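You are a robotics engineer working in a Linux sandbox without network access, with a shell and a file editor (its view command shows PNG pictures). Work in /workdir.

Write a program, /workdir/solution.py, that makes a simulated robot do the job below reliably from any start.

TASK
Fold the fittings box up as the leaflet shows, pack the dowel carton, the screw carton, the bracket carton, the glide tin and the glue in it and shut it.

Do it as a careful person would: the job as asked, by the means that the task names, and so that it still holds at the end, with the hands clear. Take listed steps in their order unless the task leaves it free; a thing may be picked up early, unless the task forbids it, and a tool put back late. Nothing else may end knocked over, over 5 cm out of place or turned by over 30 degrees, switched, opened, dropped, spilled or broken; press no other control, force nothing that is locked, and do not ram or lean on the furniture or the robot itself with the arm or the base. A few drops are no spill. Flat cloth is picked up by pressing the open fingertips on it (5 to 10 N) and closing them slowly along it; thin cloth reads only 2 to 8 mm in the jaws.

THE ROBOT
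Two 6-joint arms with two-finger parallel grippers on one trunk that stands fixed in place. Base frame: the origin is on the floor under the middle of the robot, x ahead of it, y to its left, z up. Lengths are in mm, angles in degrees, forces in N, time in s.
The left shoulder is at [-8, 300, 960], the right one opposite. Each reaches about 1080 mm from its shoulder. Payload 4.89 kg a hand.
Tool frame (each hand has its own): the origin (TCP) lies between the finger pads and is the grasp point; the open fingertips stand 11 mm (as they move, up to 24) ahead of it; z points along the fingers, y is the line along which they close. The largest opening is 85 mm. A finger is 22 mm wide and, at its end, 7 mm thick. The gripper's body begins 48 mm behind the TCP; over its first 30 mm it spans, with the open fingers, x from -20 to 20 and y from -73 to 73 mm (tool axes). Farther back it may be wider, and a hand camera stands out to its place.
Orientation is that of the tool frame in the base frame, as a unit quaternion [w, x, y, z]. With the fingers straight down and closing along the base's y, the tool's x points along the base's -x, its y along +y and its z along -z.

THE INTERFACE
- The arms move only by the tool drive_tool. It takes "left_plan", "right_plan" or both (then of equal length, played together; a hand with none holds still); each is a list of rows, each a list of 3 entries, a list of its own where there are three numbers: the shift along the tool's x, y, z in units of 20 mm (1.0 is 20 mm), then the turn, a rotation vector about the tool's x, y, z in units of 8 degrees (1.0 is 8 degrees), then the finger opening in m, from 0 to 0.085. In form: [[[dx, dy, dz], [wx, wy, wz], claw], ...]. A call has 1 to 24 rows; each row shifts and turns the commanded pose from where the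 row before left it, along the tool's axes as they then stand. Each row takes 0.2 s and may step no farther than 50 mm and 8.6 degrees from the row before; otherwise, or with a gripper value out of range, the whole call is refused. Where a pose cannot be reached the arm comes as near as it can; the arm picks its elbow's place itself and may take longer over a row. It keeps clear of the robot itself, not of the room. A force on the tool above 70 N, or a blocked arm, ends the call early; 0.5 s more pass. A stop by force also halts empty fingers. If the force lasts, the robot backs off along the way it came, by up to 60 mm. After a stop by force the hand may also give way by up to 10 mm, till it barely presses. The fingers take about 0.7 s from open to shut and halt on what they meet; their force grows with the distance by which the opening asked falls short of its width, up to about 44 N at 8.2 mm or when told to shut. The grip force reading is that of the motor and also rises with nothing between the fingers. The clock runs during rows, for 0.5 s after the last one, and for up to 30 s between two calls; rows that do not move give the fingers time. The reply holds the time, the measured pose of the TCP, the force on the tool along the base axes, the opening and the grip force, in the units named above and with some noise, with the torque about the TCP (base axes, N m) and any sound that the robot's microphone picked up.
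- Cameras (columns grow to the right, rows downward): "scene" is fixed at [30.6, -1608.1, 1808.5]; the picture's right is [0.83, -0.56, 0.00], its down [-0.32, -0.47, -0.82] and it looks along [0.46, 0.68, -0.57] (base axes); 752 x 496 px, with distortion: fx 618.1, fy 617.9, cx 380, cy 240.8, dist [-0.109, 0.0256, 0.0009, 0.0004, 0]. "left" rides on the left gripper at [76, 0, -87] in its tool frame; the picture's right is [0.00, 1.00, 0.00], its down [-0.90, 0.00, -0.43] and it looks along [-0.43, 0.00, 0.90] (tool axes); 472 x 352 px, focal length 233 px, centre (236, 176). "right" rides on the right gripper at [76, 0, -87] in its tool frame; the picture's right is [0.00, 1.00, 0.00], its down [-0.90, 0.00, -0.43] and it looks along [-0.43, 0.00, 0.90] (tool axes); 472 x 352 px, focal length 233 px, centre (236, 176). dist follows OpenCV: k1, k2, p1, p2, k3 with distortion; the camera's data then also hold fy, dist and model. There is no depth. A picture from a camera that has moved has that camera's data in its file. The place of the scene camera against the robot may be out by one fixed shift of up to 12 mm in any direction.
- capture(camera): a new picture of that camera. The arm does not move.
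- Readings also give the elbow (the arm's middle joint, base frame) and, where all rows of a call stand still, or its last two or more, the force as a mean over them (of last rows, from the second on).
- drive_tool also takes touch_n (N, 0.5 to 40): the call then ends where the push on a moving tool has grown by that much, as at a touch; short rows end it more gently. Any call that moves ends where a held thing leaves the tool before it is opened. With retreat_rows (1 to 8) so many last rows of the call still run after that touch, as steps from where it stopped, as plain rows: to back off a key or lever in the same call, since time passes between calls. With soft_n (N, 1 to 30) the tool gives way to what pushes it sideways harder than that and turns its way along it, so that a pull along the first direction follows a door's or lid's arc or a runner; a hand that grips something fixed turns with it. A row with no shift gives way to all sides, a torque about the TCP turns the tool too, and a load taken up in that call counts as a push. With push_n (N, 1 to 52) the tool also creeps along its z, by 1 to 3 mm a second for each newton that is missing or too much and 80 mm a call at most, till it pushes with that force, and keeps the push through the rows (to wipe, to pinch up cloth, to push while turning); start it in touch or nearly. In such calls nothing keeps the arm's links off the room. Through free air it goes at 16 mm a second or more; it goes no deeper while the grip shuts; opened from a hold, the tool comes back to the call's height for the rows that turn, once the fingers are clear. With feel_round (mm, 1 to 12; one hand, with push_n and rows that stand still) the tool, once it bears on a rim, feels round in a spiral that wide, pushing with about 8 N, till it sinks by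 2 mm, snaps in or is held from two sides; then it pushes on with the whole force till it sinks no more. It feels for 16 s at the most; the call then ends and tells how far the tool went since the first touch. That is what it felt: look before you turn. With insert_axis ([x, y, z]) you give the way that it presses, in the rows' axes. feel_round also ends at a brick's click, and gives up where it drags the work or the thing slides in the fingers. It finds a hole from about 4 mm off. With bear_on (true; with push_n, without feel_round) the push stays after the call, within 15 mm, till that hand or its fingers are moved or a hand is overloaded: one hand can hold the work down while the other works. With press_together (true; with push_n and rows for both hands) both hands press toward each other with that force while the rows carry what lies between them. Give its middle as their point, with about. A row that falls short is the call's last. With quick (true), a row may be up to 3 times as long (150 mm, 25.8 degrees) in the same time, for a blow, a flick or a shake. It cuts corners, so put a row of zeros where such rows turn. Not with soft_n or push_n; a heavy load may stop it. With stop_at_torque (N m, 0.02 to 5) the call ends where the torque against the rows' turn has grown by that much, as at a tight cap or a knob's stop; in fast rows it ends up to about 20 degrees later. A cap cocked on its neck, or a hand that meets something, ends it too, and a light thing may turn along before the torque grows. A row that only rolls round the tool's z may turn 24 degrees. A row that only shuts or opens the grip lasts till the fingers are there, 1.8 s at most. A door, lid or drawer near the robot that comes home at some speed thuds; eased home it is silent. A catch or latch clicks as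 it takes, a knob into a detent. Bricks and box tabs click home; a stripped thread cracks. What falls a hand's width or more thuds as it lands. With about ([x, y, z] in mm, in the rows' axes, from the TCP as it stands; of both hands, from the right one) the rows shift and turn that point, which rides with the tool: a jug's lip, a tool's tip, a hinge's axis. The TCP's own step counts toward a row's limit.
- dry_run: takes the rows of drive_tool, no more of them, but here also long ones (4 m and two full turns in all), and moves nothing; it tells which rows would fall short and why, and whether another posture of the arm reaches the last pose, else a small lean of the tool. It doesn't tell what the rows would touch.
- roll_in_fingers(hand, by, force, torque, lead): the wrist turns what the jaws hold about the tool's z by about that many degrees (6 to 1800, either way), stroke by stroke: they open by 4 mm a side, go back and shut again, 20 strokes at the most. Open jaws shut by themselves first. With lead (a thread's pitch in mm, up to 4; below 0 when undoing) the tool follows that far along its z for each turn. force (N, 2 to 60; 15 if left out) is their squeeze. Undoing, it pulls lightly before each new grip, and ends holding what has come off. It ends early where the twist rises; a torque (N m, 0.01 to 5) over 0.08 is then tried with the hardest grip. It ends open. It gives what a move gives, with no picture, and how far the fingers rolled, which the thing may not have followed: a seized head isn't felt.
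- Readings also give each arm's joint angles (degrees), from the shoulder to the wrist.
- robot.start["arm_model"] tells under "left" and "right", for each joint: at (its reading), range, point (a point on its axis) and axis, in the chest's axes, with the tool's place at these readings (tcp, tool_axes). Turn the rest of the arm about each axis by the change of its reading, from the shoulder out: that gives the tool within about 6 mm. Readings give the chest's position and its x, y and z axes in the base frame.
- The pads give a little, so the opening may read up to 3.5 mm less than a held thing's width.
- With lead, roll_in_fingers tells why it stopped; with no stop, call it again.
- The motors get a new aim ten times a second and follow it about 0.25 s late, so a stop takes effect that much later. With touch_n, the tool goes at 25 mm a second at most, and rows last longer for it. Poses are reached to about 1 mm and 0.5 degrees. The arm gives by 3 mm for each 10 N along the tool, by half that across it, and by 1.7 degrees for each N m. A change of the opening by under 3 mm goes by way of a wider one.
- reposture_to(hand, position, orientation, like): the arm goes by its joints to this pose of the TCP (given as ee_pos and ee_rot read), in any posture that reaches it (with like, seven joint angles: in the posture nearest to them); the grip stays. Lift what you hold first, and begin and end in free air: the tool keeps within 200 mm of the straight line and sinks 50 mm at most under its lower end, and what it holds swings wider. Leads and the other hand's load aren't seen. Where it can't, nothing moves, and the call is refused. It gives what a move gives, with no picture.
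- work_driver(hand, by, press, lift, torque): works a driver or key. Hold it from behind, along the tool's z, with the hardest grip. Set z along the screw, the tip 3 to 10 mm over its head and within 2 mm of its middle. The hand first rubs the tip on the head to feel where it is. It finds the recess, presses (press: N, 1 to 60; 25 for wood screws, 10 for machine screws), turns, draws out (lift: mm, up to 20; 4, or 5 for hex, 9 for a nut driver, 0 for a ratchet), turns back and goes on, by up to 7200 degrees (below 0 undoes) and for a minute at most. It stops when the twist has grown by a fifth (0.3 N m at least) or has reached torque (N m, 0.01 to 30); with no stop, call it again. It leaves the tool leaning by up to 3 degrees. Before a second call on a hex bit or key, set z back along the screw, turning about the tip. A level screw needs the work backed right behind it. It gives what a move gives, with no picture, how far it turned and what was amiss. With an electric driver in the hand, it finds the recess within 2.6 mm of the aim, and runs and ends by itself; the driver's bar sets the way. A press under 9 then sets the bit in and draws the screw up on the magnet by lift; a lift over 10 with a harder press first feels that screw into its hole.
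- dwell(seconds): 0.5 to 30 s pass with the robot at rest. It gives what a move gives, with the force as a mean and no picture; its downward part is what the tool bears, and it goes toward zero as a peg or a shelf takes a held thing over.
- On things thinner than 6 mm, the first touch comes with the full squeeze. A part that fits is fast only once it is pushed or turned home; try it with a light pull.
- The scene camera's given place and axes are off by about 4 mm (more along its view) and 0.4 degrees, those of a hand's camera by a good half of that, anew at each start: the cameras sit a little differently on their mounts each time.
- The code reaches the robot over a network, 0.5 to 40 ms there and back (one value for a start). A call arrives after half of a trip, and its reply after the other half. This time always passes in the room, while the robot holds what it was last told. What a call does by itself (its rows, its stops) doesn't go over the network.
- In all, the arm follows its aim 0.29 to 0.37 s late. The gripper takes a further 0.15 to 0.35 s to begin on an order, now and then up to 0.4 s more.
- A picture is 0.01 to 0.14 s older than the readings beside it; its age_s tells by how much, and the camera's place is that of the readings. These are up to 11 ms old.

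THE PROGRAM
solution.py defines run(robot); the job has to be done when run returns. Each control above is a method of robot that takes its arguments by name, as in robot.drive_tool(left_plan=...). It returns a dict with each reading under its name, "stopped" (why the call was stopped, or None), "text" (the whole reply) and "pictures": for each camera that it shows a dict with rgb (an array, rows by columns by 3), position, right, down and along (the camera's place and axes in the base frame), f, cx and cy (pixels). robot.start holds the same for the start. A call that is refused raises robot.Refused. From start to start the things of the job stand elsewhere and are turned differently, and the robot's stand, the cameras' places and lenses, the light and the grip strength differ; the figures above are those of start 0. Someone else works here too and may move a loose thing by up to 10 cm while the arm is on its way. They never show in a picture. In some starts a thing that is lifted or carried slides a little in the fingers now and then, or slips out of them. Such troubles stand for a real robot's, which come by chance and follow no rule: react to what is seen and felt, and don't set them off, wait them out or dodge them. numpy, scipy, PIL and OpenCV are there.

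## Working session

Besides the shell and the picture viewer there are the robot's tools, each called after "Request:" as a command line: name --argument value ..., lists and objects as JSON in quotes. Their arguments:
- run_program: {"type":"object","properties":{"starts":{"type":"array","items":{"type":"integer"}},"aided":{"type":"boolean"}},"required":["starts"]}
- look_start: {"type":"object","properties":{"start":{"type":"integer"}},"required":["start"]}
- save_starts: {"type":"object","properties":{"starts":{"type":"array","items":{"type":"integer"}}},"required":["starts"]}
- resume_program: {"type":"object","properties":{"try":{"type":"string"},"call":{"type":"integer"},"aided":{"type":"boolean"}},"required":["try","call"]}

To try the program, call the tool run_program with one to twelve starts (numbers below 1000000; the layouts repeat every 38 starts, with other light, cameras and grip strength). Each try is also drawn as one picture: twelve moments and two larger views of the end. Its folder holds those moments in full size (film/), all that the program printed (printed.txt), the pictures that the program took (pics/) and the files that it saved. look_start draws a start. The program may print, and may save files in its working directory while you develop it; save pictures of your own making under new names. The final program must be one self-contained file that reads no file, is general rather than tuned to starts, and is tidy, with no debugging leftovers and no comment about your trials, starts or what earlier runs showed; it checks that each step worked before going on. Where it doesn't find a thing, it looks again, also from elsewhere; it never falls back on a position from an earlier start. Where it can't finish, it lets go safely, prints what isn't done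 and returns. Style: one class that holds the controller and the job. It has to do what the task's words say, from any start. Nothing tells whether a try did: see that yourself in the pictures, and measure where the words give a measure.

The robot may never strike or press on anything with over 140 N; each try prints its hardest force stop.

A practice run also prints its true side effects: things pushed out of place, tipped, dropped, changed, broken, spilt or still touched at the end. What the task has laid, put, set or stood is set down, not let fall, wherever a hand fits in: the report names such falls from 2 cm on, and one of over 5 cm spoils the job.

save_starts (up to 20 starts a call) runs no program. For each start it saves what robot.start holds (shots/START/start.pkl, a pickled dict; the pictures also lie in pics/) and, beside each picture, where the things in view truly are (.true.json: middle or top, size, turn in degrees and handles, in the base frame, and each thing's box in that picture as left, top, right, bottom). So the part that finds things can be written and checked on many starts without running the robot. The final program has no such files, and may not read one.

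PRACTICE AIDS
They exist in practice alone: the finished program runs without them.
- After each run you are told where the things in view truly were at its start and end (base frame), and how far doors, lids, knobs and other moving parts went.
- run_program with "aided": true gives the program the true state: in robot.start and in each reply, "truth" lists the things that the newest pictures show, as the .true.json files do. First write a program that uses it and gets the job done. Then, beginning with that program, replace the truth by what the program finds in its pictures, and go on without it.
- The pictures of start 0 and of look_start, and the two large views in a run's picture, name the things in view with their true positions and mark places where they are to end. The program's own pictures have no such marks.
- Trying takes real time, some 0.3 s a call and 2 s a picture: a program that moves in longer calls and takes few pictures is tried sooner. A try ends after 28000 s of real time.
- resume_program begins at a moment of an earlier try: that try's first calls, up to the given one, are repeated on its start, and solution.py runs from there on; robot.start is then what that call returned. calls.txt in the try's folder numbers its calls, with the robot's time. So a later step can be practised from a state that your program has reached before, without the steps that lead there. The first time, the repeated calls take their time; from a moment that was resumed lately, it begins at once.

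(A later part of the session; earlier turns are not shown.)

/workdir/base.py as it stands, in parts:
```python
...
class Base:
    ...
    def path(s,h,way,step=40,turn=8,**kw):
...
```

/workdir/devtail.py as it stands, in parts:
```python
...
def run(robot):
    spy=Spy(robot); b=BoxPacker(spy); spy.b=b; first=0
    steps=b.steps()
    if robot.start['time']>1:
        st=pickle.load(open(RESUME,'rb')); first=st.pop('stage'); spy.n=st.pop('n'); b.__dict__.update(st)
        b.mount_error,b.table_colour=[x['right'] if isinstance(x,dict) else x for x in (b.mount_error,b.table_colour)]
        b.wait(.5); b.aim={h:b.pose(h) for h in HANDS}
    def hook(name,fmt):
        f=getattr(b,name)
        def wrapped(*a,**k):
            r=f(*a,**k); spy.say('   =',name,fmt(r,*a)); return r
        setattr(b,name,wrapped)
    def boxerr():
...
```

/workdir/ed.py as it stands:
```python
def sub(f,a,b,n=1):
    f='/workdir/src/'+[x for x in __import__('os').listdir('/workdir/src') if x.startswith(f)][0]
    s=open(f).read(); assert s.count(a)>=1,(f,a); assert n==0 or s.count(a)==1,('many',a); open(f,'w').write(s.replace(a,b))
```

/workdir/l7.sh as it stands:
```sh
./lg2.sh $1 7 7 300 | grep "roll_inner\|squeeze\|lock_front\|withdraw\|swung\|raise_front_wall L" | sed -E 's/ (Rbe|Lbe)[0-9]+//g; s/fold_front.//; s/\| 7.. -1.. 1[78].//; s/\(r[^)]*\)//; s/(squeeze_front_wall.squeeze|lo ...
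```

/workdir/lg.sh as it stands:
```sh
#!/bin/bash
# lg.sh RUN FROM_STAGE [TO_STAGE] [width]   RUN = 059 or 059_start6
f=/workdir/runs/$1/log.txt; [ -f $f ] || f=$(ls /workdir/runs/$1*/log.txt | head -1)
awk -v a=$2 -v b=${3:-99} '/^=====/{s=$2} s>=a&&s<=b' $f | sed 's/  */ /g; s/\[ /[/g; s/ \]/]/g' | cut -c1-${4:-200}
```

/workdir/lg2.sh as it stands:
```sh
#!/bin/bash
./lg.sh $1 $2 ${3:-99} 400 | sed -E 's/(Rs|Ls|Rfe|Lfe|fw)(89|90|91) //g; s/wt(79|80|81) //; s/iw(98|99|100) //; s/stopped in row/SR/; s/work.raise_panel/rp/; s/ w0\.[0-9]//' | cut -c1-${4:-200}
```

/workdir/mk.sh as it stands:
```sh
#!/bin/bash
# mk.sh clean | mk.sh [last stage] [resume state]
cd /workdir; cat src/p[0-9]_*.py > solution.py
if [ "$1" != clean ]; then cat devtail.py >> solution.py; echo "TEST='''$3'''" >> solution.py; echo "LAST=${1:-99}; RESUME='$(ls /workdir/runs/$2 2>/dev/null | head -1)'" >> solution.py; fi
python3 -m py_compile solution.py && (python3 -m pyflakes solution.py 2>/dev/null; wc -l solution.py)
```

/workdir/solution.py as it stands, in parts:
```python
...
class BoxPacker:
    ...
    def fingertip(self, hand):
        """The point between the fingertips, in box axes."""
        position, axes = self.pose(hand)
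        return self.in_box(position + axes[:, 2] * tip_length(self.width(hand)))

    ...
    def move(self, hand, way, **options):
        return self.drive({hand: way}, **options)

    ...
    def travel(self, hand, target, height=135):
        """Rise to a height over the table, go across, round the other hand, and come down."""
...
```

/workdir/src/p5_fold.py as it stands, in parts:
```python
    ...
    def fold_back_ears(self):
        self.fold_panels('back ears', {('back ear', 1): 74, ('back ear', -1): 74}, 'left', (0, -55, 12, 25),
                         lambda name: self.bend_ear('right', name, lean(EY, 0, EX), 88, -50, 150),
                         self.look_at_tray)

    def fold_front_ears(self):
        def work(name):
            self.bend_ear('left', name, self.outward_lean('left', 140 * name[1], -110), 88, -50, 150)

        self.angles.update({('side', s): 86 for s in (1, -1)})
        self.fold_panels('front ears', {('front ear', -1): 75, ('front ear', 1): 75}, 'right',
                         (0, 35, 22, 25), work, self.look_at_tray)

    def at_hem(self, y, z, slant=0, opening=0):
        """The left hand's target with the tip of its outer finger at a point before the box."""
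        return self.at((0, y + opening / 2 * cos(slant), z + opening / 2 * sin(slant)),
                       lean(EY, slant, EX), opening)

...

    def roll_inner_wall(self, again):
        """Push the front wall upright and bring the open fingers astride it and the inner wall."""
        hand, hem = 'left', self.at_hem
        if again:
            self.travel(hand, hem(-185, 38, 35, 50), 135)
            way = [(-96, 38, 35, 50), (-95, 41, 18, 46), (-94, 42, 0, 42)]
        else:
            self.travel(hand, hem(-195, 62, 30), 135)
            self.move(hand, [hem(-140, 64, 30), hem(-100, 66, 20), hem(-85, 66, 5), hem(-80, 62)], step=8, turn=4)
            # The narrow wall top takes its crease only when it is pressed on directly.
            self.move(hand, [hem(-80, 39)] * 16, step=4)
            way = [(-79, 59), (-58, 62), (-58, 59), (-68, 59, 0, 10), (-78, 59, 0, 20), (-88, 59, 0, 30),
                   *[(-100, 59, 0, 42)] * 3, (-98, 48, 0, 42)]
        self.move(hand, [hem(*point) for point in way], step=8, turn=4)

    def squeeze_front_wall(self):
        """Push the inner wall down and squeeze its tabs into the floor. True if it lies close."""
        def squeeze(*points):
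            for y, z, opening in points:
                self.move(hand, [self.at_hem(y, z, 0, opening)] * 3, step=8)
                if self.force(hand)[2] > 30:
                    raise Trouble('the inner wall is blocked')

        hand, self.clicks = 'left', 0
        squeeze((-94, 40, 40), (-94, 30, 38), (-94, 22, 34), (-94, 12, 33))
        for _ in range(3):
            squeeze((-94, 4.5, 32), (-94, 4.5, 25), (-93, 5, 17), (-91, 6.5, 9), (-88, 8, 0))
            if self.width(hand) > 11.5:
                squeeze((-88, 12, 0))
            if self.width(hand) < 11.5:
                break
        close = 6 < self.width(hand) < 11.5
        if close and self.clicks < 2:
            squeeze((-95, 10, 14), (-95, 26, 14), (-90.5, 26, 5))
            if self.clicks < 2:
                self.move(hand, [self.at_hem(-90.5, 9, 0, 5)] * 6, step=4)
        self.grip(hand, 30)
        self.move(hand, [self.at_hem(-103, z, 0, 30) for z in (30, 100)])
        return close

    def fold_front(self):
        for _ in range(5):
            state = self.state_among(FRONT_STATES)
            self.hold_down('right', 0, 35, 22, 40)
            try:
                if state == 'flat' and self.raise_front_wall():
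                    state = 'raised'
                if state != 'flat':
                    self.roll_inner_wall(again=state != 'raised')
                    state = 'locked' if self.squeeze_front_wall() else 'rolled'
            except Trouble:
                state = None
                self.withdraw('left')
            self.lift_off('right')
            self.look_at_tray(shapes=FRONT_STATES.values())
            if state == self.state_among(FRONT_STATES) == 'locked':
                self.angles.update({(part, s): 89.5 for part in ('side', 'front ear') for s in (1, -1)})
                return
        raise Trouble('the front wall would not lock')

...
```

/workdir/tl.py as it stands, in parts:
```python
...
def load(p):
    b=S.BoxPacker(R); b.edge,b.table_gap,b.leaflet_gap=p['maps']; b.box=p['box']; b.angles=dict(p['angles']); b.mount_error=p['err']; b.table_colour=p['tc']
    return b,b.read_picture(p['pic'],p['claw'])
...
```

```bash
cd /workdir; ./l7.sh 064_start7 | head -50; echo; ./l7.sh 064_start3 | head -40
```

```text
237 raise_front_wall [-165.9 3.8] F[0.9 2.5] w60.0 Rs88 Rfe77 Lfe74 TOUCH
238 raise_front_wall [-164.8 3.4] F[-9.4 2.7] w61.4 Rs88 Rfe77 Lfe74 
239 raise_front_wall [-145. 43.4] F[-10.5 5.7] w61.4 Rs88 Rfe77 Lfe74 wt21 iw30 
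240 raise_front_wall [-172.1 4.2] F[-0.3 1.6] w59.9 Rs88 Rfe77 Lfe74 wt6 iw11 
241 raise_front_wall [-139.7 35.7] F[-6.5 4.] w61.2 Rs88 Rfe77 Lfe74 wt21 iw39 
242 raise_front_wall [-155.4 32.9] F[1.3 0.4] w2.9 Rs88 Rfe77 Lfe74 fw10 wt19 iw35 
243 raise_front_wall [-87.8 80.3] F[-3.3 -4.5] w2.7 Rs83 wt4 iw6 
244 raise_front_wall [-123.2 114.3] F[0.2 0.] w30.0 Rs83 Ls79 Rfe79 fw44 wt8 iw16 
245 roll_inner_wall/go [-195.9 61.] F[0.4 -0.3] Rs83 Ls79 Rfe79 fw44 wt8 iw16 
246 roll_inner_wall [-80.6 63.] F[-7. 4.4] Rs80 Rfe138 Lfe123 fw96 wt19 iw27 
247 roll_inner_wall [-75.7 56.7] F[0.2 31.3] Rs78 Rfe126 Lfe121 fw96 wt50 iw24 
248 roll_inner_wall [-74.1 52.] F[3.2 10.1] w44.5 Rs83 Rfe103 Lfe102 wt52 iw42 
249 [-71.6 47.] F[1. 12.2] w41.5 Rs85 Rfe103 Lfe101 wt48 iw55 
250 [-73.2 40.2] F[0.4 3.5] w52.0 Rs87 Lfe92 wt55 iw58 HELD
251 [-75.6 29.7] F[-0. 2.6] w38.6 Rs88 wt67 iw65 
252 [-76.1 22.7] F[1.8 0.5] w33.7 Rs88 fw88 wt75 iw66 HELD
253 [-76.9 22.8] F[2.7 2.4] w35.4 Rs88 fw87 wt76 iw66 
254 [-78. 12.3] F[2.6 1.9] w33.4 Rs88 fw88 iw70 
255 [-77. 2.6] F[9. -2.4] w33.4 fw88 iw72 
256 [-81.1 3.6] F[1.9 1.6] w28.9 fw88 iw81 HELD
257 [-81.2 2.8] F[4.2 -3.] w25.4 fw88 wt78 iw84 
258 [-83.3 3.1] F[6.1 0.1] w19.0 wt77 iw92 
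259 [-87. 3.4] F[4. -0.1] w10.5 wt69 iw109 
260 [-87.9 3.4] F[5.3 -3.9] w9.4 wt70 iw110 
261 [-89.2 9.3] F[-0.5 1.3] w14.3 wt69 iw109 
262 [-88.9 22.5] F[3.3 -3.2] w14.9 wt67 iw109 
263 [-88.1 22.5] F[6. -0.4] w9.1 wt68 iw112 
264 squeeze_front_wall [-88.1 22.2] F[-2. 26.] w9.1 wt70 iw111 
265 squeeze_front_wall [-86.6 23.3] F[2.9 0.2] w30.8 fw88 wt61 iw95 
266 squeeze_front_wall [-89.6 99.5] F[-0.2 -0.6] w30.5 Rfe87 fw54 wt44 iw65 
277 roll_inner_wall/go [-165.6 53.6] F[0.2 -1.1] w50.0 Lfe86 fw54 wt44 iw65 
278 roll_inner_wall [-71.7 40.5] F[-2.1 -0.1] w41.9 Ls88 wt47 iw68 
279 [-73.1 39.1] F[-1.3 1.7] w39.6 Ls88 wt48 iw71 
280 [-74.6 28.8] F[-0.5 1.3] w37.6 Ls88 fw88 wt54 iw79 
281 [-76.8 20.7] F[-0.7 0.5] w34.1 Ls88 fw88 wt60 iw85 
282 [-76.2 9.8] F[1.1 -0.2] w34.5 Ls88 fw87 wt58 iw90 HELD
283 [-76.4 13.2] F[1.1 1.1] w47.6 Ls88 fw85 wt55 iw81 HELD
284 [-76.4 9.] F[5.7 0.] w35.2 Ls88 fw87 wt43 iw103 
285 [-77.9 4.2] F[0.7 0.1] w30.9 fw88 wt54 HELD
286 [-77.7 4.6] F[1.9 -1.] w32.9 fw87 wt55 iw96 
287 [-80.7 3.4] F[3.8 -2.4] w25.1 fw88 wt56 iw104 
288 [-84.4 3.5] F[3. -1.] w17.5 wt61 iw109 
289 [-87.5 4.2] F[-2.8 0.7] w9.1 wt68 iw112 
290 [-87.5 4.2] F[3.2 -3.5] w9.1 wt68 iw112 
291 [-87.5 11.4] F[1.6 -1.3] w14.7 wt67 iw109 
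292 [-87.8 25.2] F[5.8 -2.2] w15.2 wt63 iw109 
293 [-87.7 25.5] F[3.2 -0.6] w9.1 wt65 iw115 
294 squeeze_front_wall [-87.5 25.3] F[-3.8 28.7] w9.1 wt66 iw113 
295 squeeze_front_wall [-86.8 26.7] F[3.4 0.5] w30.8 fw88 wt63 iw91 
296 squeeze_front_wall [-87.7 101.] F[0. -0.3] w30.6 Rfe87 fw54 wt44 iw68 

215 raise_front_wall [-165.5 4.] F[-2. -0.4] w61.3 Rs86 Rfe77 Lfe75 TOUCH
216 raise_front_wall [-164.4 4.3] F[-9.5 -0.1] w62.2 Rs86 Rfe77 Lfe75 
217 raise_front_wall [-144.3 45.5] F[-8.5 5.2] w63.1 Rs86 Rfe77 Lfe75 wt36 iw16 
218 raise_front_wall [-173.9 7.] F[0.2 -0.2] w61.0 Rs86 Rfe77 Lfe75 wt14 iw2 
219 raise_front_wall [-141.2 38.2] F[-6.9 4.1] w62.3 Rs86 Rfe77 Lfe75 wt40 iw14 
220 raise_front_wall [-155. 36.7] F[3.4 -0.1] w3.1 Rs86 Rfe77 Lfe75 fw11 wt38 iw14 
221 raise_front_wall [-87.3 81.2] F[-3.6 -4.3] w2.8 Rs82 wt11 iw-2 
222 raise_front_wall [-125.3 116.3] F[-0.4 -0.4] w29.9 Rs82 Ls80 Rfe78 fw43 wt18 iw3 
223 roll_inner_wall/go [-195.4 62.1] F[0.2 -1.2] Rs82 Ls80 Rfe78 fw43 wt18 iw3 
224 roll_inner_wall [-80.5 64.2] F[-4.4 3.2] Rs80 Rfe119 Lfe111 fw94 wt36 iw8 
225 roll_inner_wall [-77.2 50.1] F[1.6 19.6] Rs92 Rfe98 wt97 iw7 
226 roll_inner_wall [-75.2 50.5] F[0.2 3.7] w42.2 fw84 wt91 iw8 
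227 [-72.9 42.2] F[0.8 2.3] w39.4 wt96 iw10 HELD
228 [-73.2 40.6] F[2.2 3.6] w40.6 wt97 iw12 
229 [-73.2 29.4] F[4.2 1.5] w39.7 wt98 iw26 
230 [-75.6 23.6] F[2.5 4.5] w34.9 wt98 iw38 
231 [-76.9 12.5] F[2.7 3.8] w34.9 wt98 iw49 
232 [-76.1 2.8] F[6.2 -0.3] w34.2 fw88 wt96 iw53 
233 [-79.8 2.7] F[4.2 -0.8] w26.2 wt96 iw63 
234 [-82.7 3.3] F[5. -0.1] w20.1 iw87 
235 [-87.2 3.7] F[-0.9 -1.8] w10.6 wt70 iw109 
236 [-88. 3.7] F[-1.8 -7.] w9.4 wt72 iw109 
237 [-87.6 8.8] F[0.5 -0.5] w14.3 wt78 iw101 
238 [-87.6 24.6] F[0.6 -0.3] w14.3 
239 [-88. 25.2] F[-2.3 1.] w9.6 iw101 
240 squeeze_front_wall [-87.9 18.6] F[-3.9 18.4] w9.6 wt82 heard: click, click
241 squeeze_front_wall [-87.5 18.9] F[1.1 0.] w29.6 wt82 iw97 
242 squeeze_front_wall [-88.4 99.5] F[0.2 -0.9] w29.6 wt82 iw97 
```

```bash
cd /workdir; for s in 0 12 25 34 17 1 3 4 5 7 8 9; do echo "== $s"; ./lg.sh 064_start$s 7 7 400 | grep -m1 "hold_down" | grep -o "|.*"; ./l7.sh 064_start$s | grep roll_inner | head -5 | grep -o " Rs.*"; done
```

```text
== 0
| 762 -172 183 Rs87 Ls82 Rfe77 Lfe77 Rbe84 Lbe73 
 Rs82 Ls80 Rfe78 fw42 wt17 iw4 
 Rs81 Rfe112 Lfe108 fw93 wt34 iw10 
== 12
| 754 -158 182 Rs85 Ls83 Rfe78 Lfe80 Rbe82 Lbe76 
 Rs82 Ls82 Rfe78 fw43 wt7 iw16 
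 Rs81 Rfe118 Lfe116 fw94 wt18 iw27 
 Rs82 Rfe104 Lfe104 fw92 wt53 iw32 
 Rs85 fw86 wt64 iw36 
== 25
| 771 -172 179 Rs88 Ls82 Rfe81 Lfe75 Rbe83 Lbe77 
 Rs85 Ls79 Rfe81 fw40 wt18 iw4 
 Rs84 Rfe110 Lfe98 fw92 wt34 iw10 
== 34
| 743 -175 182 Rs86 Ls84 Rfe77 Lfe77 Rbe81 Lbe73 
 Rs82 Ls81 Rfe78 fw41 wt11 iw11 
 Rs80 Rfe117 Lfe114 fw94 wt26 iw19 
== 17
| 766 -174 180 Rs87 Ls84 Rfe76 Lfe77 Rbe80 Lbe74 
 Rs82 Ls81 Lfe78 fw44 wt18 iw4 
 Rs81 Rfe110 Lfe108 fw93 wt36 iw9 
== 1
| 758 -167 179 Rs87 Ls83 Rfe76 Lfe79 Rbe81 Lbe75 
 Rs82 Ls81 Rfe78 fw44 wt16 iw4 
 Rs80 Rfe114 Lfe113 fw94 wt35 iw10 
== 3
| 766 -176 179 Rs86 Ls83 Rfe77 Lfe75 Rbe81 Lbe74 
 Rs82 Ls80 Rfe78 fw43 wt18 iw3 
 Rs80 Rfe119 Lfe111 fw94 wt36 iw8 
 Rs92 Rfe98 wt97 iw7 
== 4
| 761 -166 181 Rs87 Ls82 Rfe77 Lfe75 Rbe80 Lbe75 
 Rs82 Ls79 Lfe75 fw43 wt17 iw4 
 Rs80 Rfe112 Lfe106 fw93 wt34 iw10 
 Rs85 Rfe107 Lfe108 wt73 iw10 
 Rs88 Rfe92 Lfe93 fw88 wt83 iw13 
== 5
| 745 -174 180 Rs88 Ls83 Rfe78 Lfe75 Rbe80 Lbe76 
 Rs83 Ls80 Rfe80 fw44 wt13 iw9 
 Rs82 Rfe118 Lfe106 fw93 wt28 iw17 
 Rs84 Rfe103 Lfe103 wt62 iw22 
 Rs86 Rfe95 Lfe95 wt74 iw21 
== 7
| 743 -180 182 Rs88 Ls83 Rfe77 Lfe74 Rbe86 Lbe70 
 Rs83 Ls79 Rfe79 fw44 wt8 iw16 
 Rs80 Rfe138 Lfe123 fw96 wt19 iw27 
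 Rs78 Rfe126 Lfe121 fw96 wt50 iw24 
 Rs83 Rfe103 Lfe102 wt52 iw42 
== 8
| 768 -173 180 Rs86 Ls84 Rfe77 Lfe80 Rbe83 Lbe73 
 Rs82 Ls82 Lfe80 fw42 wt15 iw6 
 Rs81 Rfe112 Lfe113 fw93 wt32 iw12 
 Rs85 Rfe104 Lfe104 wt70 iw14 
 Rs88 fw84 wt85 iw16 
== 9
| 753 -153 179 Rs87 Ls82 Rfe78 Lfe75 Rbe83 Lbe77 
 Rs82 Ls79 Lfe75 fw41 wt13 iw9 
 Rs81 Rfe104 Lfe100 fw92 wt26 iw16 
 Rs82 Rfe104 Lfe104 fw92 wt59 iw17 
 Rs86 Rfe96 Lfe96 wt72 iw22 
```

```bash
cd /workdir; ls runs/064_start7 runs/064_start7/film | head -50; ./lg.sh 064_start7 6 6 220 | head -40
```

```text
runs/064_start7:
calls.txt
film
film.png
log.txt
pics
pics.pkl
printed.txt
solution.py
state0.pkl
state1.pkl
state10.pkl
state2.pkl
state3.pkl
state4.pkl
state5.pkl
state6.pkl
state7.pkl
state8.pkl
state9.pkl
stops.txt

runs/064_start7/film:
00_0s.png
01_45s.png
02_92s.png
03_161s.png
04_231s.png
05_323s.png
06_450s.png
07_625s.png
08_817s.png
09_1011s.png
10_1185s.png
11_1372s.png
===== 6 turn the front ears in call 206
207 463s make_way/go L[21.1 -339.7 147.3] F[0. 0.2 -0.3] w0.1 | 743 -180 182 Rs86 Ls85 Rfe-26 Lfe-20 Rbe86 Lbe70 
208 467s hold_down/go R[3.8 32. 63.] F[0.6 -0.2 -0.4] w0.0 | 743 -180 182 Rs86 Ls85 Rfe-26 Lfe-20 Rbe86 Lbe70 
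209 469s hold_down/go R[-2.5 36.6 12.2] F[0.6 0.5 0.2] w0.0 | 743 -180 182 Rs86 Ls85 Lfe-20 Rbe86 Lbe70 
210 470s hold_down/go R[-0. 34.2 13.2] F[0.4 -0.6 0.4] w0.0 | 743 -180 182 Rs86 Ls85 Lfe-20 Rbe86 Lbe70 
211 472s fold_panels/hold_down R[-0.1 34.4 6.8] F[-0. -1.1 0.2] w0.0 | 743 -180 182 Rs86 Ls85 Lfe-20 Rbe86 Lbe70 TOUCH
212 473s hold_down/bear_down R[-0.2 34.3 5.9] F[7.9 -0.7 24.2] w0.0 | 743 -180 182 Rs86 Ls85 Lfe-20 Rbe86 Lbe70 
213 475s hold_down/bear_down R[-0.2 34.3 6.] F[-1.7 -2.5 24.3] w0.0 | 743 -180 182 Rs86 Ls85 Lfe-20 Rbe86 Lbe70 
214 478s bend_ear/go L[-142.1 -104.2 60.8] F[-0. -0.1 0.6] w0.1 (r[-1 0 24]z6.0) | 743 -180 182 Rs86 Ls85 Lfe-20 Rbe86 Lbe70 
215 481s work/bend_ear L[-140. -100.3 16.] F[-1. -0.5 0.4] w0.1 (r[-1 -1 25]z6.0) | 743 -180 182 Rs86 Ls85 Lfe-20 Rbe86 Lbe70 
216 485s work/bend_ear L[-67.3 -61.9 14.5] F[1. -0.6 -0.4] w0.1 (r[-1 -1 25]z6.0) | 743 -180 182 Rs86 Ls87 Lfe143 Rbe86 Lbe70 
217 488s work/bend_ear L[-65.2 -101.5 86.4] F[-0.1 0. -1.] w0.1 (r[-2 -2 25]z6.0) | 743 -180 182 Rs86 Ls83 Lfe74 Rbe86 Lbe70 
218 491s bend_ear/go L[142.6 -97.5 64.1] F[0.4 -0.6 -0.2] w0.1 (r[-1 -2 25]z6.0) | 743 -180 182 Rs86 Ls83 Rfe-26 Lfe74 Rbe86 Lbe70 
219 494s work/bend_ear L[142. -104.1 11.4] F[0.1 -0. -0.6] w0.1 (r[0 -1 25]z6.0) | 743 -180 182 Rs86 Ls83 Rfe-26 Lfe74 Rbe86 Lbe70 
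220 499s work/bend_ear L[71.9 -65.1 11.2] F[0.1 -0.3 0.8] w0.1 (r[-1 -2 25]z6.0) | 743 -180 182 Rs89 Ls83 Rfe148 Rbe86 Lbe70 
221 503s work/bend_ear L[67.5 -107.5 83.3] F[0.3 0.6 -0.2] w0.1 (r[1 -2 25]z6.0) | 743 -180 182 Rs88 Ls83 Rfe77 Rbe86 Lbe70 
222 504s fold_panels/lift_off R[1.6 35.6 103.8] F[-0.7 0.1 0.2] w0.0 | 743 -180 182 Rs88 Ls83 Rfe77 Rbe86 Lbe70 
223 508s make_way/go L[21. -355.2 143.8] F[-0.1 0.5 0.3] w0.1 | 743 -180 182 Rs88 Ls83 Rfe77 Lfe74 Rbe86 Lbe70 
224 513s inspect/go R[11.8 -1.9 276.9] F[-0. -0.1 -0.2] w0.0 | 743 -180 182 Rs88 Ls83 Rfe77 Lfe74 Rbe86 Lbe70 
225 LOOK right look_at_tray inspect
 = fit_box n=256 ('back ear', -1):71
 = locate True [743.2 -179.9 181.8] err[0.2 0.1 -0.2]
 = measure_angle ('front ear', -1) 74.0
 = measure_angle ('front ear', 1) 77.0
```

```bash
cd /workdir; ./l7.sh 064_start12 | sed -n 8,34p; echo;  ./l7.sh 064_start34 | sed -n 8,64p
```

```text
233 raise_front_wall [-127.1 115.4] F[0.2 0.4] w30.1 Rs82 Ls82 Rfe78 fw43 wt7 iw16 
234 roll_inner_wall/go [-194.5 59.4] F[0.5 0.4] Rs82 Ls82 Rfe78 fw43 wt7 iw16 
235 roll_inner_wall [-82.5 64.8] F[-5. 3.9] Rs81 Rfe118 Lfe116 fw94 wt18 iw27 
236 roll_inner_wall [-77.4 56.4] F[1.3 31.8] Rs82 Rfe104 Lfe104 fw92 wt53 iw32 
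237 roll_inner_wall [-76.4 51.4] F[0.4 3.9] w42.5 Rs85 fw86 wt64 iw36 
238 [-74. 42.4] F[0.8 3.4] w40.9 Rs87 Rfe93 Lfe93 wt74 iw37 
239 [-75.4 32.2] F[1.6 2.6] w38.0 Rfe92 Lfe92 wt90 iw36 
240 [-77. 24.9] F[1.3 4.2] w34.6 wt97 iw40 
241 [-76.3 12.7] F[4.4 0.7] w33.5 fw88 wt97 iw51 
242 [-76.9 5.] F[4. 1.6] w32.8 wt97 iw55 
243 [-79.1 3.2] F[7.5 0.] w26.4 wt96 iw63 
244 [-83.1 4.] F[6.7 0.2] w19.3 wt78 iw91 
245 [-86.5 4.5] F[3.5 -5.8] w11.6 wt70 iw108 
246 [-87.9 4.8] F[5.2 -7.3] w9.4 wt70 iw110 
247 [-88.5 10.9] F[0.4 0.1] w14.1 wt77 iw102 
248 [-89.1 26.4] F[-0.9 0.] w14.1 wt78 iw101 
249 [-87.9 26.3] F[3.7 -0.2] w9.4 iw102 
250 squeeze_front_wall [-87.5 24.4] F[0.6 23.8] w9.4 heard: click, click
251 squeeze_front_wall [-87.1 24.9] F[-0.4 -0.2] w29.4 
252 squeeze_front_wall [-89.1 101.6] F[1. 0.3] w29.4 

232 raise_front_wall [-125.4 113.2] F[-0.5 0.2] w30.1 Rs82 Ls81 Rfe78 fw41 wt11 iw11 
233 roll_inner_wall/go [-195.6 60.2] F[-0.6 0.5] Rs82 Ls81 Rfe78 fw41 wt11 iw11 
234 roll_inner_wall [-81.5 64.7] F[-5.6 4.2] Rs80 Rfe117 Lfe114 fw94 wt26 iw19 
235 roll_inner_wall [-77.5 49.5] F[0.3 15.2] wt97 iw16 
236 roll_inner_wall [-76.9 51.8] F[-1.1 3.9] w42.8 fw77 wt88 iw17 
237 [-75.3 51.3] F[-3.2 17.8] w41.0 fw80 wt87 iw15 
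238 [-80.1 43.2] F[-14.4 23.4] w45.1 Rfe94 Lfe94 wt93 iw18 
239 [-79.4 34.9] F[-15. 21.9] w43.6 Rfe93 Lfe93 wt97 iw33 
240 [-76.3 19.] F[1.2 10.3] w40.3 wt97 iw52 
241 [-76.3 12.7] F[-0.4 13.3] w41.8 wt97 iw58 
242 [-77. 13.] F[10.2 9.9] w41.4 wt97 iw59 
243 [-79.4 13.2] F[11.3 10.3] w41.0 wt96 iw62 
244 [-80.6 13.4] F[12.4 5.8] w41.6 wt96 iw63 
245 [-81. 13.5] F[15.5 5.] w41.9 wt96 iw63 
246 [-82.4 16.6] F[12.7 3.2] w41.0 wt96 iw63 
247 [-77.4 12.9] F[-2.3 12.2] w42.3 wt96 iw59 
248 [-78.7 13.] F[5. 10.] w41.3 wt96 iw61 
249 [-80. 12.9] F[10.6 9.1] w40.5 wt96 iw63 
250 [-80.8 13.3] F[12.8 6.5] w41.5 wt96 iw63 
251 [-81.7 13.7] F[17.2 4.2] w41.9 wt96 iw63 
252 [-82.5 16.2] F[12.6 2.8] w40.8 wt96 iw63 
253 [-78.8 12.9] F[-2.3 11.] w42.1 wt96 iw60 
254 [-79.2 12.9] F[4.7 9.6] w41.8 wt96 iw61 
255 [-80.3 13.2] F[10.4 7.3] w40.8 wt96 iw63 
256 [-81.1 13.5] F[12.4 4.7] w41.5 wt96 iw63 
257 [-81.8 13.7] F[13.8 4.3] w41.5 wt96 iw63 
258 [-83.1 16.3] F[13.2 3.8] w41.5 wt96 iw63 
259 squeeze_front_wall [-81.4 19.2] F[0.5 4.7] w40.8 wt96 iw59 
260 squeeze_front_wall [-86.8 42.6] F[0.6 3.7] w33.1 Rfe87 Lfe87 fw47 wt73 iw47 HELD
261 squeeze_front_wall [-90.2 97.3] F[-0.1 -0.1] w37.7 Rfe87 fw47 wt56 iw36 
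271 roll_inner_wall/go [-161.6 52.4] F[0.3 0.2] w49.9 Rfe87 fw47 wt56 iw36 
272 roll_inner_wall [-76.7 42.7] F[-3.1 0.2] w51.7 fw78 wt41 iw54 
273 [-78.2 42.5] F[-2.3 2.6] w51.7 Lfe88 fw76 wt41 iw55 
274 [-79.3 40.8] F[-6.8 19.4] w51.7 Lfe88 fw75 wt44 iw56 
275 [-82.2 34.8] F[-8.4 20.6] w52.3 Rfe88 Lfe88 fw71 wt51 iw58 
276 [-81.3 24.3] F[-5.3 18.6] w52.1 Rfe88 Lfe88 fw72 wt55 iw66 
277 [-78.3 14.] F[2.8 13.7] w48.7 fw78 wt30 iw96 
278 [-78. 13.5] F[12.9 9.1] w48.1 fw78 wt29 
279 [-78.4 13.3] F[20.9 8.] w48.1 fw79 wt29 
280 [-79.8 13.1] F[23.1 6.6] w48.1 fw78 wt28 
281 [-80.4 13.2] F[25.3 2.6] w48.1 fw78 wt28 
282 [-81.6 13.8] F[22.5 -0.8] w47.6 fw78 wt28 
283 [-80.7 12.4] F[-1.9 15.6] w46.7 fw80 wt22 iw105 
284 [-80.2 11.4] F[9.9 10.3] w46.1 fw80 wt22 iw106 
285 [-80.1 10.9] F[17.9 6.] w45.4 fw80 wt22 iw106 
286 [-80.2 10.8] F[22.4 3.1] w45.4 fw80 wt22 iw106 
287 [-80.6 10.8] F[25.8 -0.6] w45.4 fw80 wt22 iw106 
288 [-81.7 11.3] F[25. -1.8] w45.4 fw80 wt22 iw106 
289 [-80.5 8.3] F[-3.7 8.2] w43.6 fw82 wt21 iw110 
290 [-80.2 7.8] F[7.2 4.7] w43.4 fw83 wt21 iw110 
291 [-80. 7.3] F[13.8 0.4] w42.7 fw83 wt21 iw110 
292 [-80.1 7.3] F[21.2 -0.2] w42.7 fw83 wt21 iw110 
293 [-81.2 7.4] F[26.3 -1.3] w42.7 fw82 wt21 iw110 
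294 [-81.8 7.9] F[23.2 -6.5] w42.7 fw82 wt21 iw110 
295 squeeze_front_wall [-81.5 7.2] F[1. 0.9] w42.4 fw83 wt18 iw114 
296 squeeze_front_wall [-83.9 51.2] F[-1.6 -0.7] w49.0 Rfe88 Lfe86 fw64 wt18 bw7 SR 3 : the force on the tool passed its limit 
297 withdraw [-83.7 55.] F[0.1 0.] w63.5 Rfe87 Lfe86 fw55 wt30 iw67 bw4 
```

```bash
cd /workdir; sed -n '205,208p' runs/064_start7/calls.txt | cut -c1-200; for s in 0 12 25 34 17 1 3 4 5 7 8 9; do echo -n "$s: "; grep -o "\[\(6\|7\|12\):[0-9]*@[0-9]*s\]" runs/064_start$s/printed.txt | tr '\n' ' '; echo; done; nproc; cat ed.py
```

```text
205 460.2 s drive_tool
206 460.2 s capture
207 462.8 s drive_tool
208 467.2 s drive_tool
0: [6:201@448s] [7:219@501s] [12:454@1028s] 
12: [6:195@434s] [7:214@487s] [12:474@1028s] 
25: [6:219@478s] [7:238@533s] [12:480@1058s] 
34: [6:194@430s] [7:213@482s] [12:539@1143s] 
17: [6:192@423s] [7:211@476s] [12:446@984s] 
1: [6:189@409s] [7:208@460s] [12:458@974s] 
3: [6:184@405s] [7:203@456s] [12:440@965s] 
4: [6:202@439s] [7:221@490s] [12:463@1012s] [12:478@1052s] [12:488@1079s] [12:498@1106s] 
5: [6:178@409s] [7:196@460s] [12:445@993s] 
7: [6:206@460s] [7:225@513s] 
8: [6:189@435s] [7:208@491s] [12:455@1043s] 
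9: [6:199@443s] [7:218@495s] [12:469@1034s] 
2
def sub(f,a,b,n=1):
    f='/workdir/src/'+[x for x in __import__('os').listdir('/workdir/src') if x.startswith(f)][0]
    s=open(f).read(); assert s.count(a)>=1,(f,a); assert n==0 or s.count(a)==1,('many',a); open(f,'w').write(s.replace(a,b))
```

```bash
cd /workdir; ./lg2.sh 064_start4 12 12 260 | head -36; echo; ./lg2.sh 064_start3 12 12 260 | head -36
```

```text
===== 12 shut the box call 463
464 1015s inspect/go R[-30.9 -8.9 275.8] F[0.3 -0.5 -0.3] | 746 -40 90 wt83 iw96 lid22 flap100 Rw58 Lw59 
465 LOOK right lid_is_tucked inspect
 = fit_box n=113 front wall:87 wall top:78
 = locate True [744.3 -40.4 90.4] err[-1.7 -0.4 0.4]
 = fit_box n=111 front wall:87 wall top:78
 = locate True [744.2 -40.4 90.4] err[-1.8 -0.4 0.4]
466 1020s tuck_wings/go R[-215.7 143.5 222.7] F[0.8 0.1 1.] w85.1 | 746 -40 90 Rbe91 Lbe90 bw39 lid22 flap100 Rw58 Lw59 
467 1022s shut/tuck_wings R[-88.3 250.6 111.] F[-0.4 0. -0.5] w85.1 | 746 -40 90 Rbe91 Lbe90 bw39 lid22 flap100 Rw58 Lw59 
468 1025s tuck_wings/go L[196.7 16. 159.4] F[-0.5 0. 0.] | 746 -40 90 Rbe91 Lbe90 bw39 lid22 flap100 Rw58 Lw59 
469 1029s shut/tuck_wings R[-91.1 60.4 174.2] F[0.2 0.9 -0.1] w85.1 | 746 -40 90 Rbe90 Lbe90 bw71 lid36 flap100 Rw58 Lw59 
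470 1031s shut/tuck_wings L[104.9 19.5 162.] F[5.5 -0.8 0.5] R[-59.6 35.4 166.] F[-5.1 0.8 1.6] w85.1 | 748 -43 90 Rbe90 Lbe89 bw76 lid39 flap100 Rw84 Lw90 
471 1034s shut/tuck_wings L[108.4 -36.6 86.6] F[3.5 -0.7 -0.1] R[-59.6 -32.7 133.1] F[-7. 2.4 4.2] w85.7 | 788 -45 90 Rs88 Rbe90 Lbe89 lid48 flap100 Rw78 Lw101 SR 9 (right hand): the force on the tool passed its limit 
472 1035s let_go R[-58.8 -32.6 133.7] F[-4.3 2.6 5.9] w86.3 | 788 -45 90 Rs88 Rbe90 Lbe89 lid48 flap100 Rw79 Lw102 
473 1040s rest/go R[-570.9 134.1 292.] F[0.1 0.8 0.] w85.5 | 862 -50 101 Rbe90 bw57 lid29 flap100 Rw60 
474 1044s rest/go L[271.4 172.3 267.] F[-0.5 -0.1 -0.5] | 862 -51 101 Rbe90 bw37 lid21 flap100 Rw58 
475 1045s let_go R[-571.1 134.1 291.9] F[-0.3 0.5 0.3] w85.5 | 862 -51 101 Rbe90 bw37 lid21 flap100 Rw58 
476 1047s rest/go R[-578.8 127.7 279.2] F[-0.6 0.5 -0.9] w85.5 | 862 -51 101 Rbe90 bw37 lid21 flap100 Rw58 
477 1052s inspect/go R[-9.6 -0.6 296.] F[-0.3 0.5 -0.2] | 862 -51 101 Rbe90 Lbe89 bw37 lid21 flap100 Rw58 Lw60 
478 LOOK right inspect
 = fit_box n=170 
 = locate True [863.6 -50.6 100.8] err[1.6 0.4 -0.2]
===== 12 shut the box call 478
479 1055s inspect/go R[-36.3 18.6 275.4] F[0.1 0.7 -0.3] | 862 -51 101 Lbe89 lid21 flap100 Rw58 Lw60 
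480 LOOK right lid_is_tucked inspect
 = fit_box n=180 wall top:78 ('wing', -1):62
 = locate True [862.7 -50.8 100.7] err[0.7 0.2 -0.3]
 = fit_box n=179 wall top:78 ('wing', -1):62 ('wing', 1):61
 = locate True [862.7 -50.8 100.7] err[0.7 0.2 -0.3]
481 1060s rest/go R[-513.8 342.3 265.8] F[-0.7 0.4 0.4] | 862 -51 101 Rbe90 bw37 lid21 flap100 Rw58 
482 1064s slide_tray/go L[51.4 -21.5 92.7] F[-0.3 0.1 -0.6] w30.0 | 862 -51 101 Rbe90 bw37 left hand out of reach, approached as far as the arm can: row 15 (row 15: joint 3 at its end (1 is at the shoulder); short by 19.0 mm and 0.0 degrees)
483 1066s rest/go R[-514.6 344.9 266.] F[-0. 1. 0.2] | 862 -51 101 Rbe90 bw37 
484 1067s let_go L[51.5 -21.4 94.8] F[0.1 0.2 0.2] w44.0 | 862 -51 101 Rbe90 bw37 
485 1072s rest/go L[329.6 236.2 268.2] F[-0.4 0.2 -0.5] w44.0 | 862 -51 101 Rbe90 bw37 lid21 flap100 Rw58 
486 1074s rest/go R[-514.4 344.4 265.7] F[-0.3 0.6 -0.2] | 862 -51 101 Rbe90 bw37 lid21 flap100 Rw58 
487 1079s inspect/go R[-14.4 30.9 295.1] F[0.3 0.3 -0.5] | 862 -51 101 Rbe90 Lbe89 lid21 flap100 Rw58 Lw60 

===== 12 shut the box call 440
441 968s inspect/go R[-29.2 -7.6 275.9] F[-0.9 0.8 0.6] | 723 -69 90 wt83 iw96 lid22 flap100 Rw58 Lw58 
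442 LOOK right lid_is_tucked inspect
 = fit_box n=121 
 = locate True [723.5 -69.7 90.1] err[0.5 -0.7 0.1]
 = fit_box n=122 wall top:78
 = locate True [723.5 -69.6 90.1] err[0.5 -0.6 0.1]
443 973s tuck_wings/go R[-218.5 141.7 221.] F[-0.7 0.3 -0.7] w84.7 | 723 -69 90 Rbe91 Lbe90 bw36 lid22 flap100 Rw58 Lw58 
444 975s shut/tuck_wings R[-87.2 250. 111.5] F[0.1 -0.3 1.2] w84.7 | 723 -69 90 Rbe91 Lbe90 bw36 lid22 flap100 Rw58 Lw58 
445 978s tuck_wings/go L[197.3 15.1 159.9] F[-0.6 0.2 -0.1] | 723 -69 90 Rbe91 Lbe90 wt83 bw36 lid22 flap100 Rw58 Lw58 
446 982s shut/tuck_wings R[-87.4 61.4 175.3] F[-0.9 0.3 0.5] w84.7 | 723 -69 90 Rbe91 Lbe90 bw70 lid38 flap100 Rw58 Lw58 
447 984s shut/tuck_wings L[104.9 20.2 161.9] F[7.8 -0.2 -0.5] R[-58.1 36.5 166.5] F[-5.2 0.7 0.8] w85.8 | 724 -71 90 Rbe91 Lbe90 bw74 lid42 flap100 Rw89 Lw90 
448 987s shut/tuck_wings L[105.1 -35.9 75.7] F[5.5 -0.8 -0.7] R[-57.9 -35.2 94.1] F[-4.2 0. 1.9] w84.9 | 724 -72 94 wt83 iw96 lid73 flap100 Rw90 Lw91 
449 988s shut/tuck_wings L[136.9 -35.8 75.6] F[1.1 -0. -0.1] R[-69.1 -35.7 92.7] F[0. 0.3 0.2] w84.8 | 724 -72 94 wt83 iw96 lid73 flap100 Rw88 Lw88 
450 989s shut/tuck_wings R[-69.7 -19.7 129.5] F[-0.3 0.2 0.3] w84.8 | 724 -72 94 Lbe90 wt83 lid73 flap100 Rw88 Lw88 
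451 991s shut/tuck_wings L[213.6 -33.3 119.] F[-0.3 0. 0.] | 724 -72 94 Lbe90 wt83 iw96 lid73 flap100 Rw88 Lw88 
452 994s rest/go L[296.2 153.8 264.5] F[-0.9 0.6 0.4] | 724 -72 94 Lbe90 wt83 iw96 lid73 flap100 Lw88 
453 999s inspect/go R[-30.6 -10.4 277.3] F[0.2 -0.3 0.] | 724 -72 94 wt83 iw96 lid73 flap100 Rw88 Lw88 
454 LOOK right lid_is_tucked inspect
 = fit_box n=176 front wall:87 wall top:78
 = locate True [722. -72.6 93.8] err[-2. -0.6 -0.2]
 = fit_box n=170 front wall:87
 = locate True [721.9 -72.6 93.9] err[-2.1 -0.6 -0.1]
 = measure_angle ('wing', 1) 88.0
 = measure_angle ('wing', -1) 85.0
455 1004s press_lid/go R[1.5 -21. 124.1] F[0.1 -0.8 -0.6] | 724 -72 94 wt83 iw96 lid73 flap100 Rw88 Lw88 
456 1007s shut/press_lid R[-1.3 -37.5 52.5] F[0.2 0.4 2.2] | 724 -72 94 wt83 iw96 lid90 flap100 Rw88 Lw88 
457 1013s shut/press_lid L[308.7 132.2 264.5] F[-0.2 0.7 -0.3] R[-1.2 -37.4 52.3] F[-0.3 -0.5 1.8] w0.0 | 724 -72 94 wt83 iw96 lid91 flap100 Rw88 Lw88 
458 1014s shut/press_lid R[0.5 -35.5 140.6] F[-0.7 0.9 0.6] | 724 -72 94 wt83 iw96 lid91 flap100 Rw88 Lw88 
459 1018s inspect/go R[-140.5 61. 137.1] F[-0.5 -0.8 -0.9] | 724 -72 94 Lbe90 wt83 iw96 bw90 lid91 flap100 Lw88 
460 LOOK right shut inspect
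 = fit_box n=64 
 = locate True [726. -71.9 93.7] err[2. 0.1 -0.3]
 = measure_angle lid 90.0
461 1023s rest/go R[-538.7 139.4 267.8] F[-0.1 -0.5 -0.1] | 724 -72 94 Rbe90 wt83 bw90 lid91 Rw88 
462 1025s rest/go L[312.3 137.3 265.9] F[-0.3 0. -0.5] | 724 -72 94 Rbe90 bw90 lid91 Rw88 
```

```bash
cd /workdir; for r in 064_start0 064_start12 064_start25 064_start34 064_start17 064_start1 064_start3 064_start4 064_start5 064_start8 064_start9; do echo "== $r $(./lg.sh $r 12 12 | grep 'locate' | sed -n 2p | grep -o 'True.*')"; ./lg2.sh $r 12 12 260 | grep "shut/tuck_wings L.* R" | head -2 | sed -E 's/ (Rbe|Lbe|wt|iw|flap)[0-9]+//g; s/shut.tuck_wings//' | cut -c1-170; done
```

```text
== 064_start0 True [725.1 -71.9 90.] err[-0.9 -0.9 -0.]
461 1049s  L[104.9 18.8 160.9] F[6.1 -0.1 0.6] R[-58.7 38.7 166.8] F[-4.4 1. 0.5] w85.9 | 728 -72 90 bw78 lid36 Rw92 Lw88 
462 1051s  L[103.7 -37. 74.2] F[4.4 0.1 -1.2] R[-58.6 -32.9 94.4] F[-4.2 0.1 0.6] w85.1 | 725 -75 94 lid68 Rw94 Lw90 
== 064_start12 True [723.5 -74.8 90.3] err[-1.5 -0.8 0.3]
481 1048s  L[105.7 19.4 159.3] F[6.6 -0.3 1.4] R[-58. 36.2 167.7] F[-5. 0.3 -0.5] w85.8 | 725 -74 90 bw73 lid44 Rw92 Lw87 
482 1050s  L[104.2 -34.9 74.3] F[4.5 0.5 0.1] R[-58.8 -35.3 94.9] F[-4.1 -2. 2.7] w85.4 | 724 -77 94 lid73 Rw93 Lw89 
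== 064_start25 True [745.5 -39.6 90.3] err[-2.5 -1.6 0.3]
487 1078s  L[104.7 17.5 162.2] F[6.4 0.2 0.3] R[-58.7 37.1 167.1] F[-5. 0.5 0.2] w85.9 | 750 -41 89 bw76 lid39 Rw88 Lw90 
488 1081s  L[103.1 -37.5 75.4] F[4.4 0.5 -0.4] R[-59.5 -34.4 93.6] F[-3.7 -1.2 3.1] w85.2 | 748 -43 93 lid72 Rw91 Lw92 
== 064_start34 True [728.6 -71.9 89.9] err[-1.4 -0.9 -0.1]
546 1162s  L[103.8 21.7 164.] F[7.2 1.1 0.4] R[-59. 39.4 165.4] F[-6.1 0.7 0.7] w85.4 | 732 -74 89 bw75 lid40 Rw89 Lw91 
547 1165s  L[102.9 -34.4 76.8] F[6. 0.5 -1.2] R[-57.8 -35.2 93.] F[-6.9 -0.5 1.5] w85.1 | 730 -75 95 lid74 Rw95 Lw95 
== 064_start17 True [740.4 -39.7 90.1] err[-2.6 0.3 0.1]
453 1003s  L[103.5 18.5 162.7] F[5.5 -1.1 -0.4] R[-58.9 38. 166.1] F[-5.4 0.6 -0.5] w85.6 | 745 -43 89 bw81 lid32 Rw86 Lw92 
454 1006s  L[103.9 -38. 76.9] F[2.9 1.5 -0.1] R[-59.5 -34.9 93.9] F[-3.7 -0.4 1.3] w85.3 | 744 -44 93 lid67 Rw88 Lw92 
== 064_start1 True [724.9 -71.4 90.5] err[-0.1 -1.4 -0.5]
465 994s  L[106.2 19.2 161.8] F[5.5 0.1 -0.1] R[-59.4 38.3 167.] F[-5. 1.2 0.9] w85.6 | 726 -71 90 bw74 lid42 Rw90 Lw83 
466 996s  L[105.3 -36.4 75.3] F[4.1 -0.3 -0.1] R[-58.6 -34.4 94.4] F[-2.9 1.1 0.3] w85.3 | 727 -73 94 lid70 Rw91 Lw88 
== 064_start3 True [723.5 -69.6 90.1] err[0.5 -0.6 0.1]
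447 984s  L[104.9 20.2 161.9] F[7.8 -0.2 -0.5] R[-58.1 36.5 166.5] F[-5.2 0.7 0.8] w85.8 | 724 -71 90 bw74 lid42 Rw89 Lw90 
448 987s  L[105.1 -35.9 75.7] F[5.5 -0.8 -0.7] R[-57.9 -35.2 94.1] F[-4.2 0. 1.9] w84.9 | 724 -72 94 lid73 Rw90 Lw91 
== 064_start4 True [744.2 -40.4 90.4] err[-1.8 -0.4 0.4]
470 1031s  L[104.9 19.5 162.] F[5.5 -0.8 0.5] R[-59.6 35.4 166.] F[-5.1 0.8 1.6] w85.1 | 748 -43 90 bw76 lid39 Rw84 Lw90 
471 1034s  L[108.4 -36.6 86.6] F[3.5 -0.7 -0.1] R[-59.6 -32.7 133.1] F[-7. 2.4 4.2] w85.7 | 788 -45 90 Rs88 lid48 Rw78 Lw101 SR 9 (right hand): the force on the tool pass
== 064_start5 True [723.9 -71.4 89.9] err[-0.1 -1.4 -0.1]
452 1013s  L[103.2 20.2 161.6] F[5.7 -0.7 -0.2] R[-60.4 36.2 165.8] F[-5.1 0.8 1.4] w86.3 | 725 -74 90 bw79 lid36 Rw89 Lw89 
453 1015s  L[102.9 -36. 76.7] F[4.2 0.3 -2.1] R[-59.7 -35.9 93.1] F[-4.9 -0.8 0.9] w85.1 | 724 -76 94 lid69 Rw90 Lw92 
== 064_start8 True [743.6 -40.5 90.1] err[-2.4 -0.5 0.1]
462 1063s  L[105.3 20.5 162.1] F[6.5 -0.8 1.8] R[-58.9 37.2 167.8] F[-4.5 -0.3 0.3] w85.6 | 747 -41 90 bw79 lid35 Rw90 Lw87 
463 1066s  L[104.3 -35.9 76.] F[4.7 -0.7 -1.1] R[-59.1 -35. 94.8] F[-3.8 -0.9 2.4] w85.0 | 744 -43 94 lid68 Rw91 Lw89 
== 064_start9 True [724.5 -70. 89.7] err[-0.5 -0. -0.3]
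476 1054s  L[105.7 18.7 160.4] F[5.9 -1.2 2.3] R[-58.3 37.5 167.5] F[-4. -0.4 -1.] w85.3 | 726 -69 90 bw82 lid32 Rw91 Lw86 
477 1056s  L[103.6 -38.1 73.5] F[6.1 0.6 -0.7] R[-56.5 -35.7 96.1] F[-5.6 0.2 1.9] w85.3 | 727 -72 94 lid67 Rw97 Lw94 
```

```bash
cd /workdir; cp -r src src_v2; python3 - <<'E'
from ed import sub
s=open('src/p5_fold.py').read()
a=s.index("    def roll_inner_wall(self, again):"); b=s.index("    def squeeze_front_wall(self):")
s=s[:a]+'''    def crease_wall_top(self, steep):
        """Push the front wall upright and press on the wall top, too narrow to be creased otherwise."""
        hand, hem = 'left', self.at_hem
        self.travel(hand, hem(-195, 60, 30), 135)
        for _ in range(3):
            way = ([(-140, 64, 30), (-100, 66, 20), (-85, 66, 5), (-81, 62)] if steep
                   else [(-150, 44, 30), (-101, 52, 30), (-95, 55, 15)])
            self.move(hand, [hem(*point) for point in way + [(-87, 55)]], step=8, turn=4)
            self.move(hand, [hem(-89, 39)] * 16, step=4)
            steep, flat = False, self.fingertip(hand)[2] < 53
            self.move(hand, [hem(-90, 64), hem(-150, 85, 15), hem(-195, 60, 30)])
            if flat:
                return

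    def straddle_front_wall(self):
        """Push the front wall upright with one finger while the other one gets over the inner wall."""
        self.move('left', [self.at_hem(*point) for point in (
            (-190, 42, 35, 38), (-150, 40, 35, 38), (-97, 42, 35, 38), (-95, 43, 18, 38))], step=8, turn=4)
        self.move('left', [self.at_hem(-94, 44, 0, 38)], step=8, turn=4)

'''+s[b:]
open('src/p5_fold.py','w').write(s)
sub('p5',"""                    self.roll_inner_wall(again=state != 'raised')
""","""                    self.crease_wall_top(steep=state == 'raised')
                    self.straddle_front_wall()
""")
sub('p5',"squeeze((-94, 40, 40), (-94, 30, 38),","squeeze((-94, 38, 38), (-94, 30, 37),")
sub('p5',"88, -50, 150)\n\n        self.angles.update({('side', s): 86","88, -50, 158, 1)\n\n        self.angles.update({('side', s): 86")
sub('p5',"{('front ear', -1): 75, ('front ear', 1): 75}","{('front ear', -1): 84, ('front ear', 1): 84}")
# harness: choose the state by the time
d=open('devtail.py').read()
d=d.replace("""        st=pickle.load(open(RESUME,'rb')); first""","""        def when(f):
            n=pickle.load(open(f,'rb'))['n']
            return abs(robot.start['time']-min([float(l.split()[1]) for l in open(os.path.dirname(f)+'/calls.txt') if l.split()[0]==str(n)]+[1e9]))
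        f=min(RESUME.split(),key=when); print(f[14:])
        st=pickle.load(open(f,'rb')); first""")
open('devtail.py','w').write(d)
m=open('mk.sh').read()
m=m.replace("$(ls /workdir/runs/$2 2>/dev/null | head -1)","$(eval ls -d /workdir/runs/$2 2>/dev/null | tr '\\n' ' ')")
open('mk.sh','w').write(m)
E
sed -i 's/roll_inner\\|/roll_inner\\|crease_wall\\|straddle\\|/' l7.sh; ./mk.sh 7 '064_start{7,34,12}/state6.pkl'; tail -1 solution.py
```

```text
1813 solution.py
LAST=7; RESUME='/workdir/runs/064_start12/state6.pkl /workdir/runs/064_start34/state6.pkl /workdir/runs/064_start7/state6.pkl '
```

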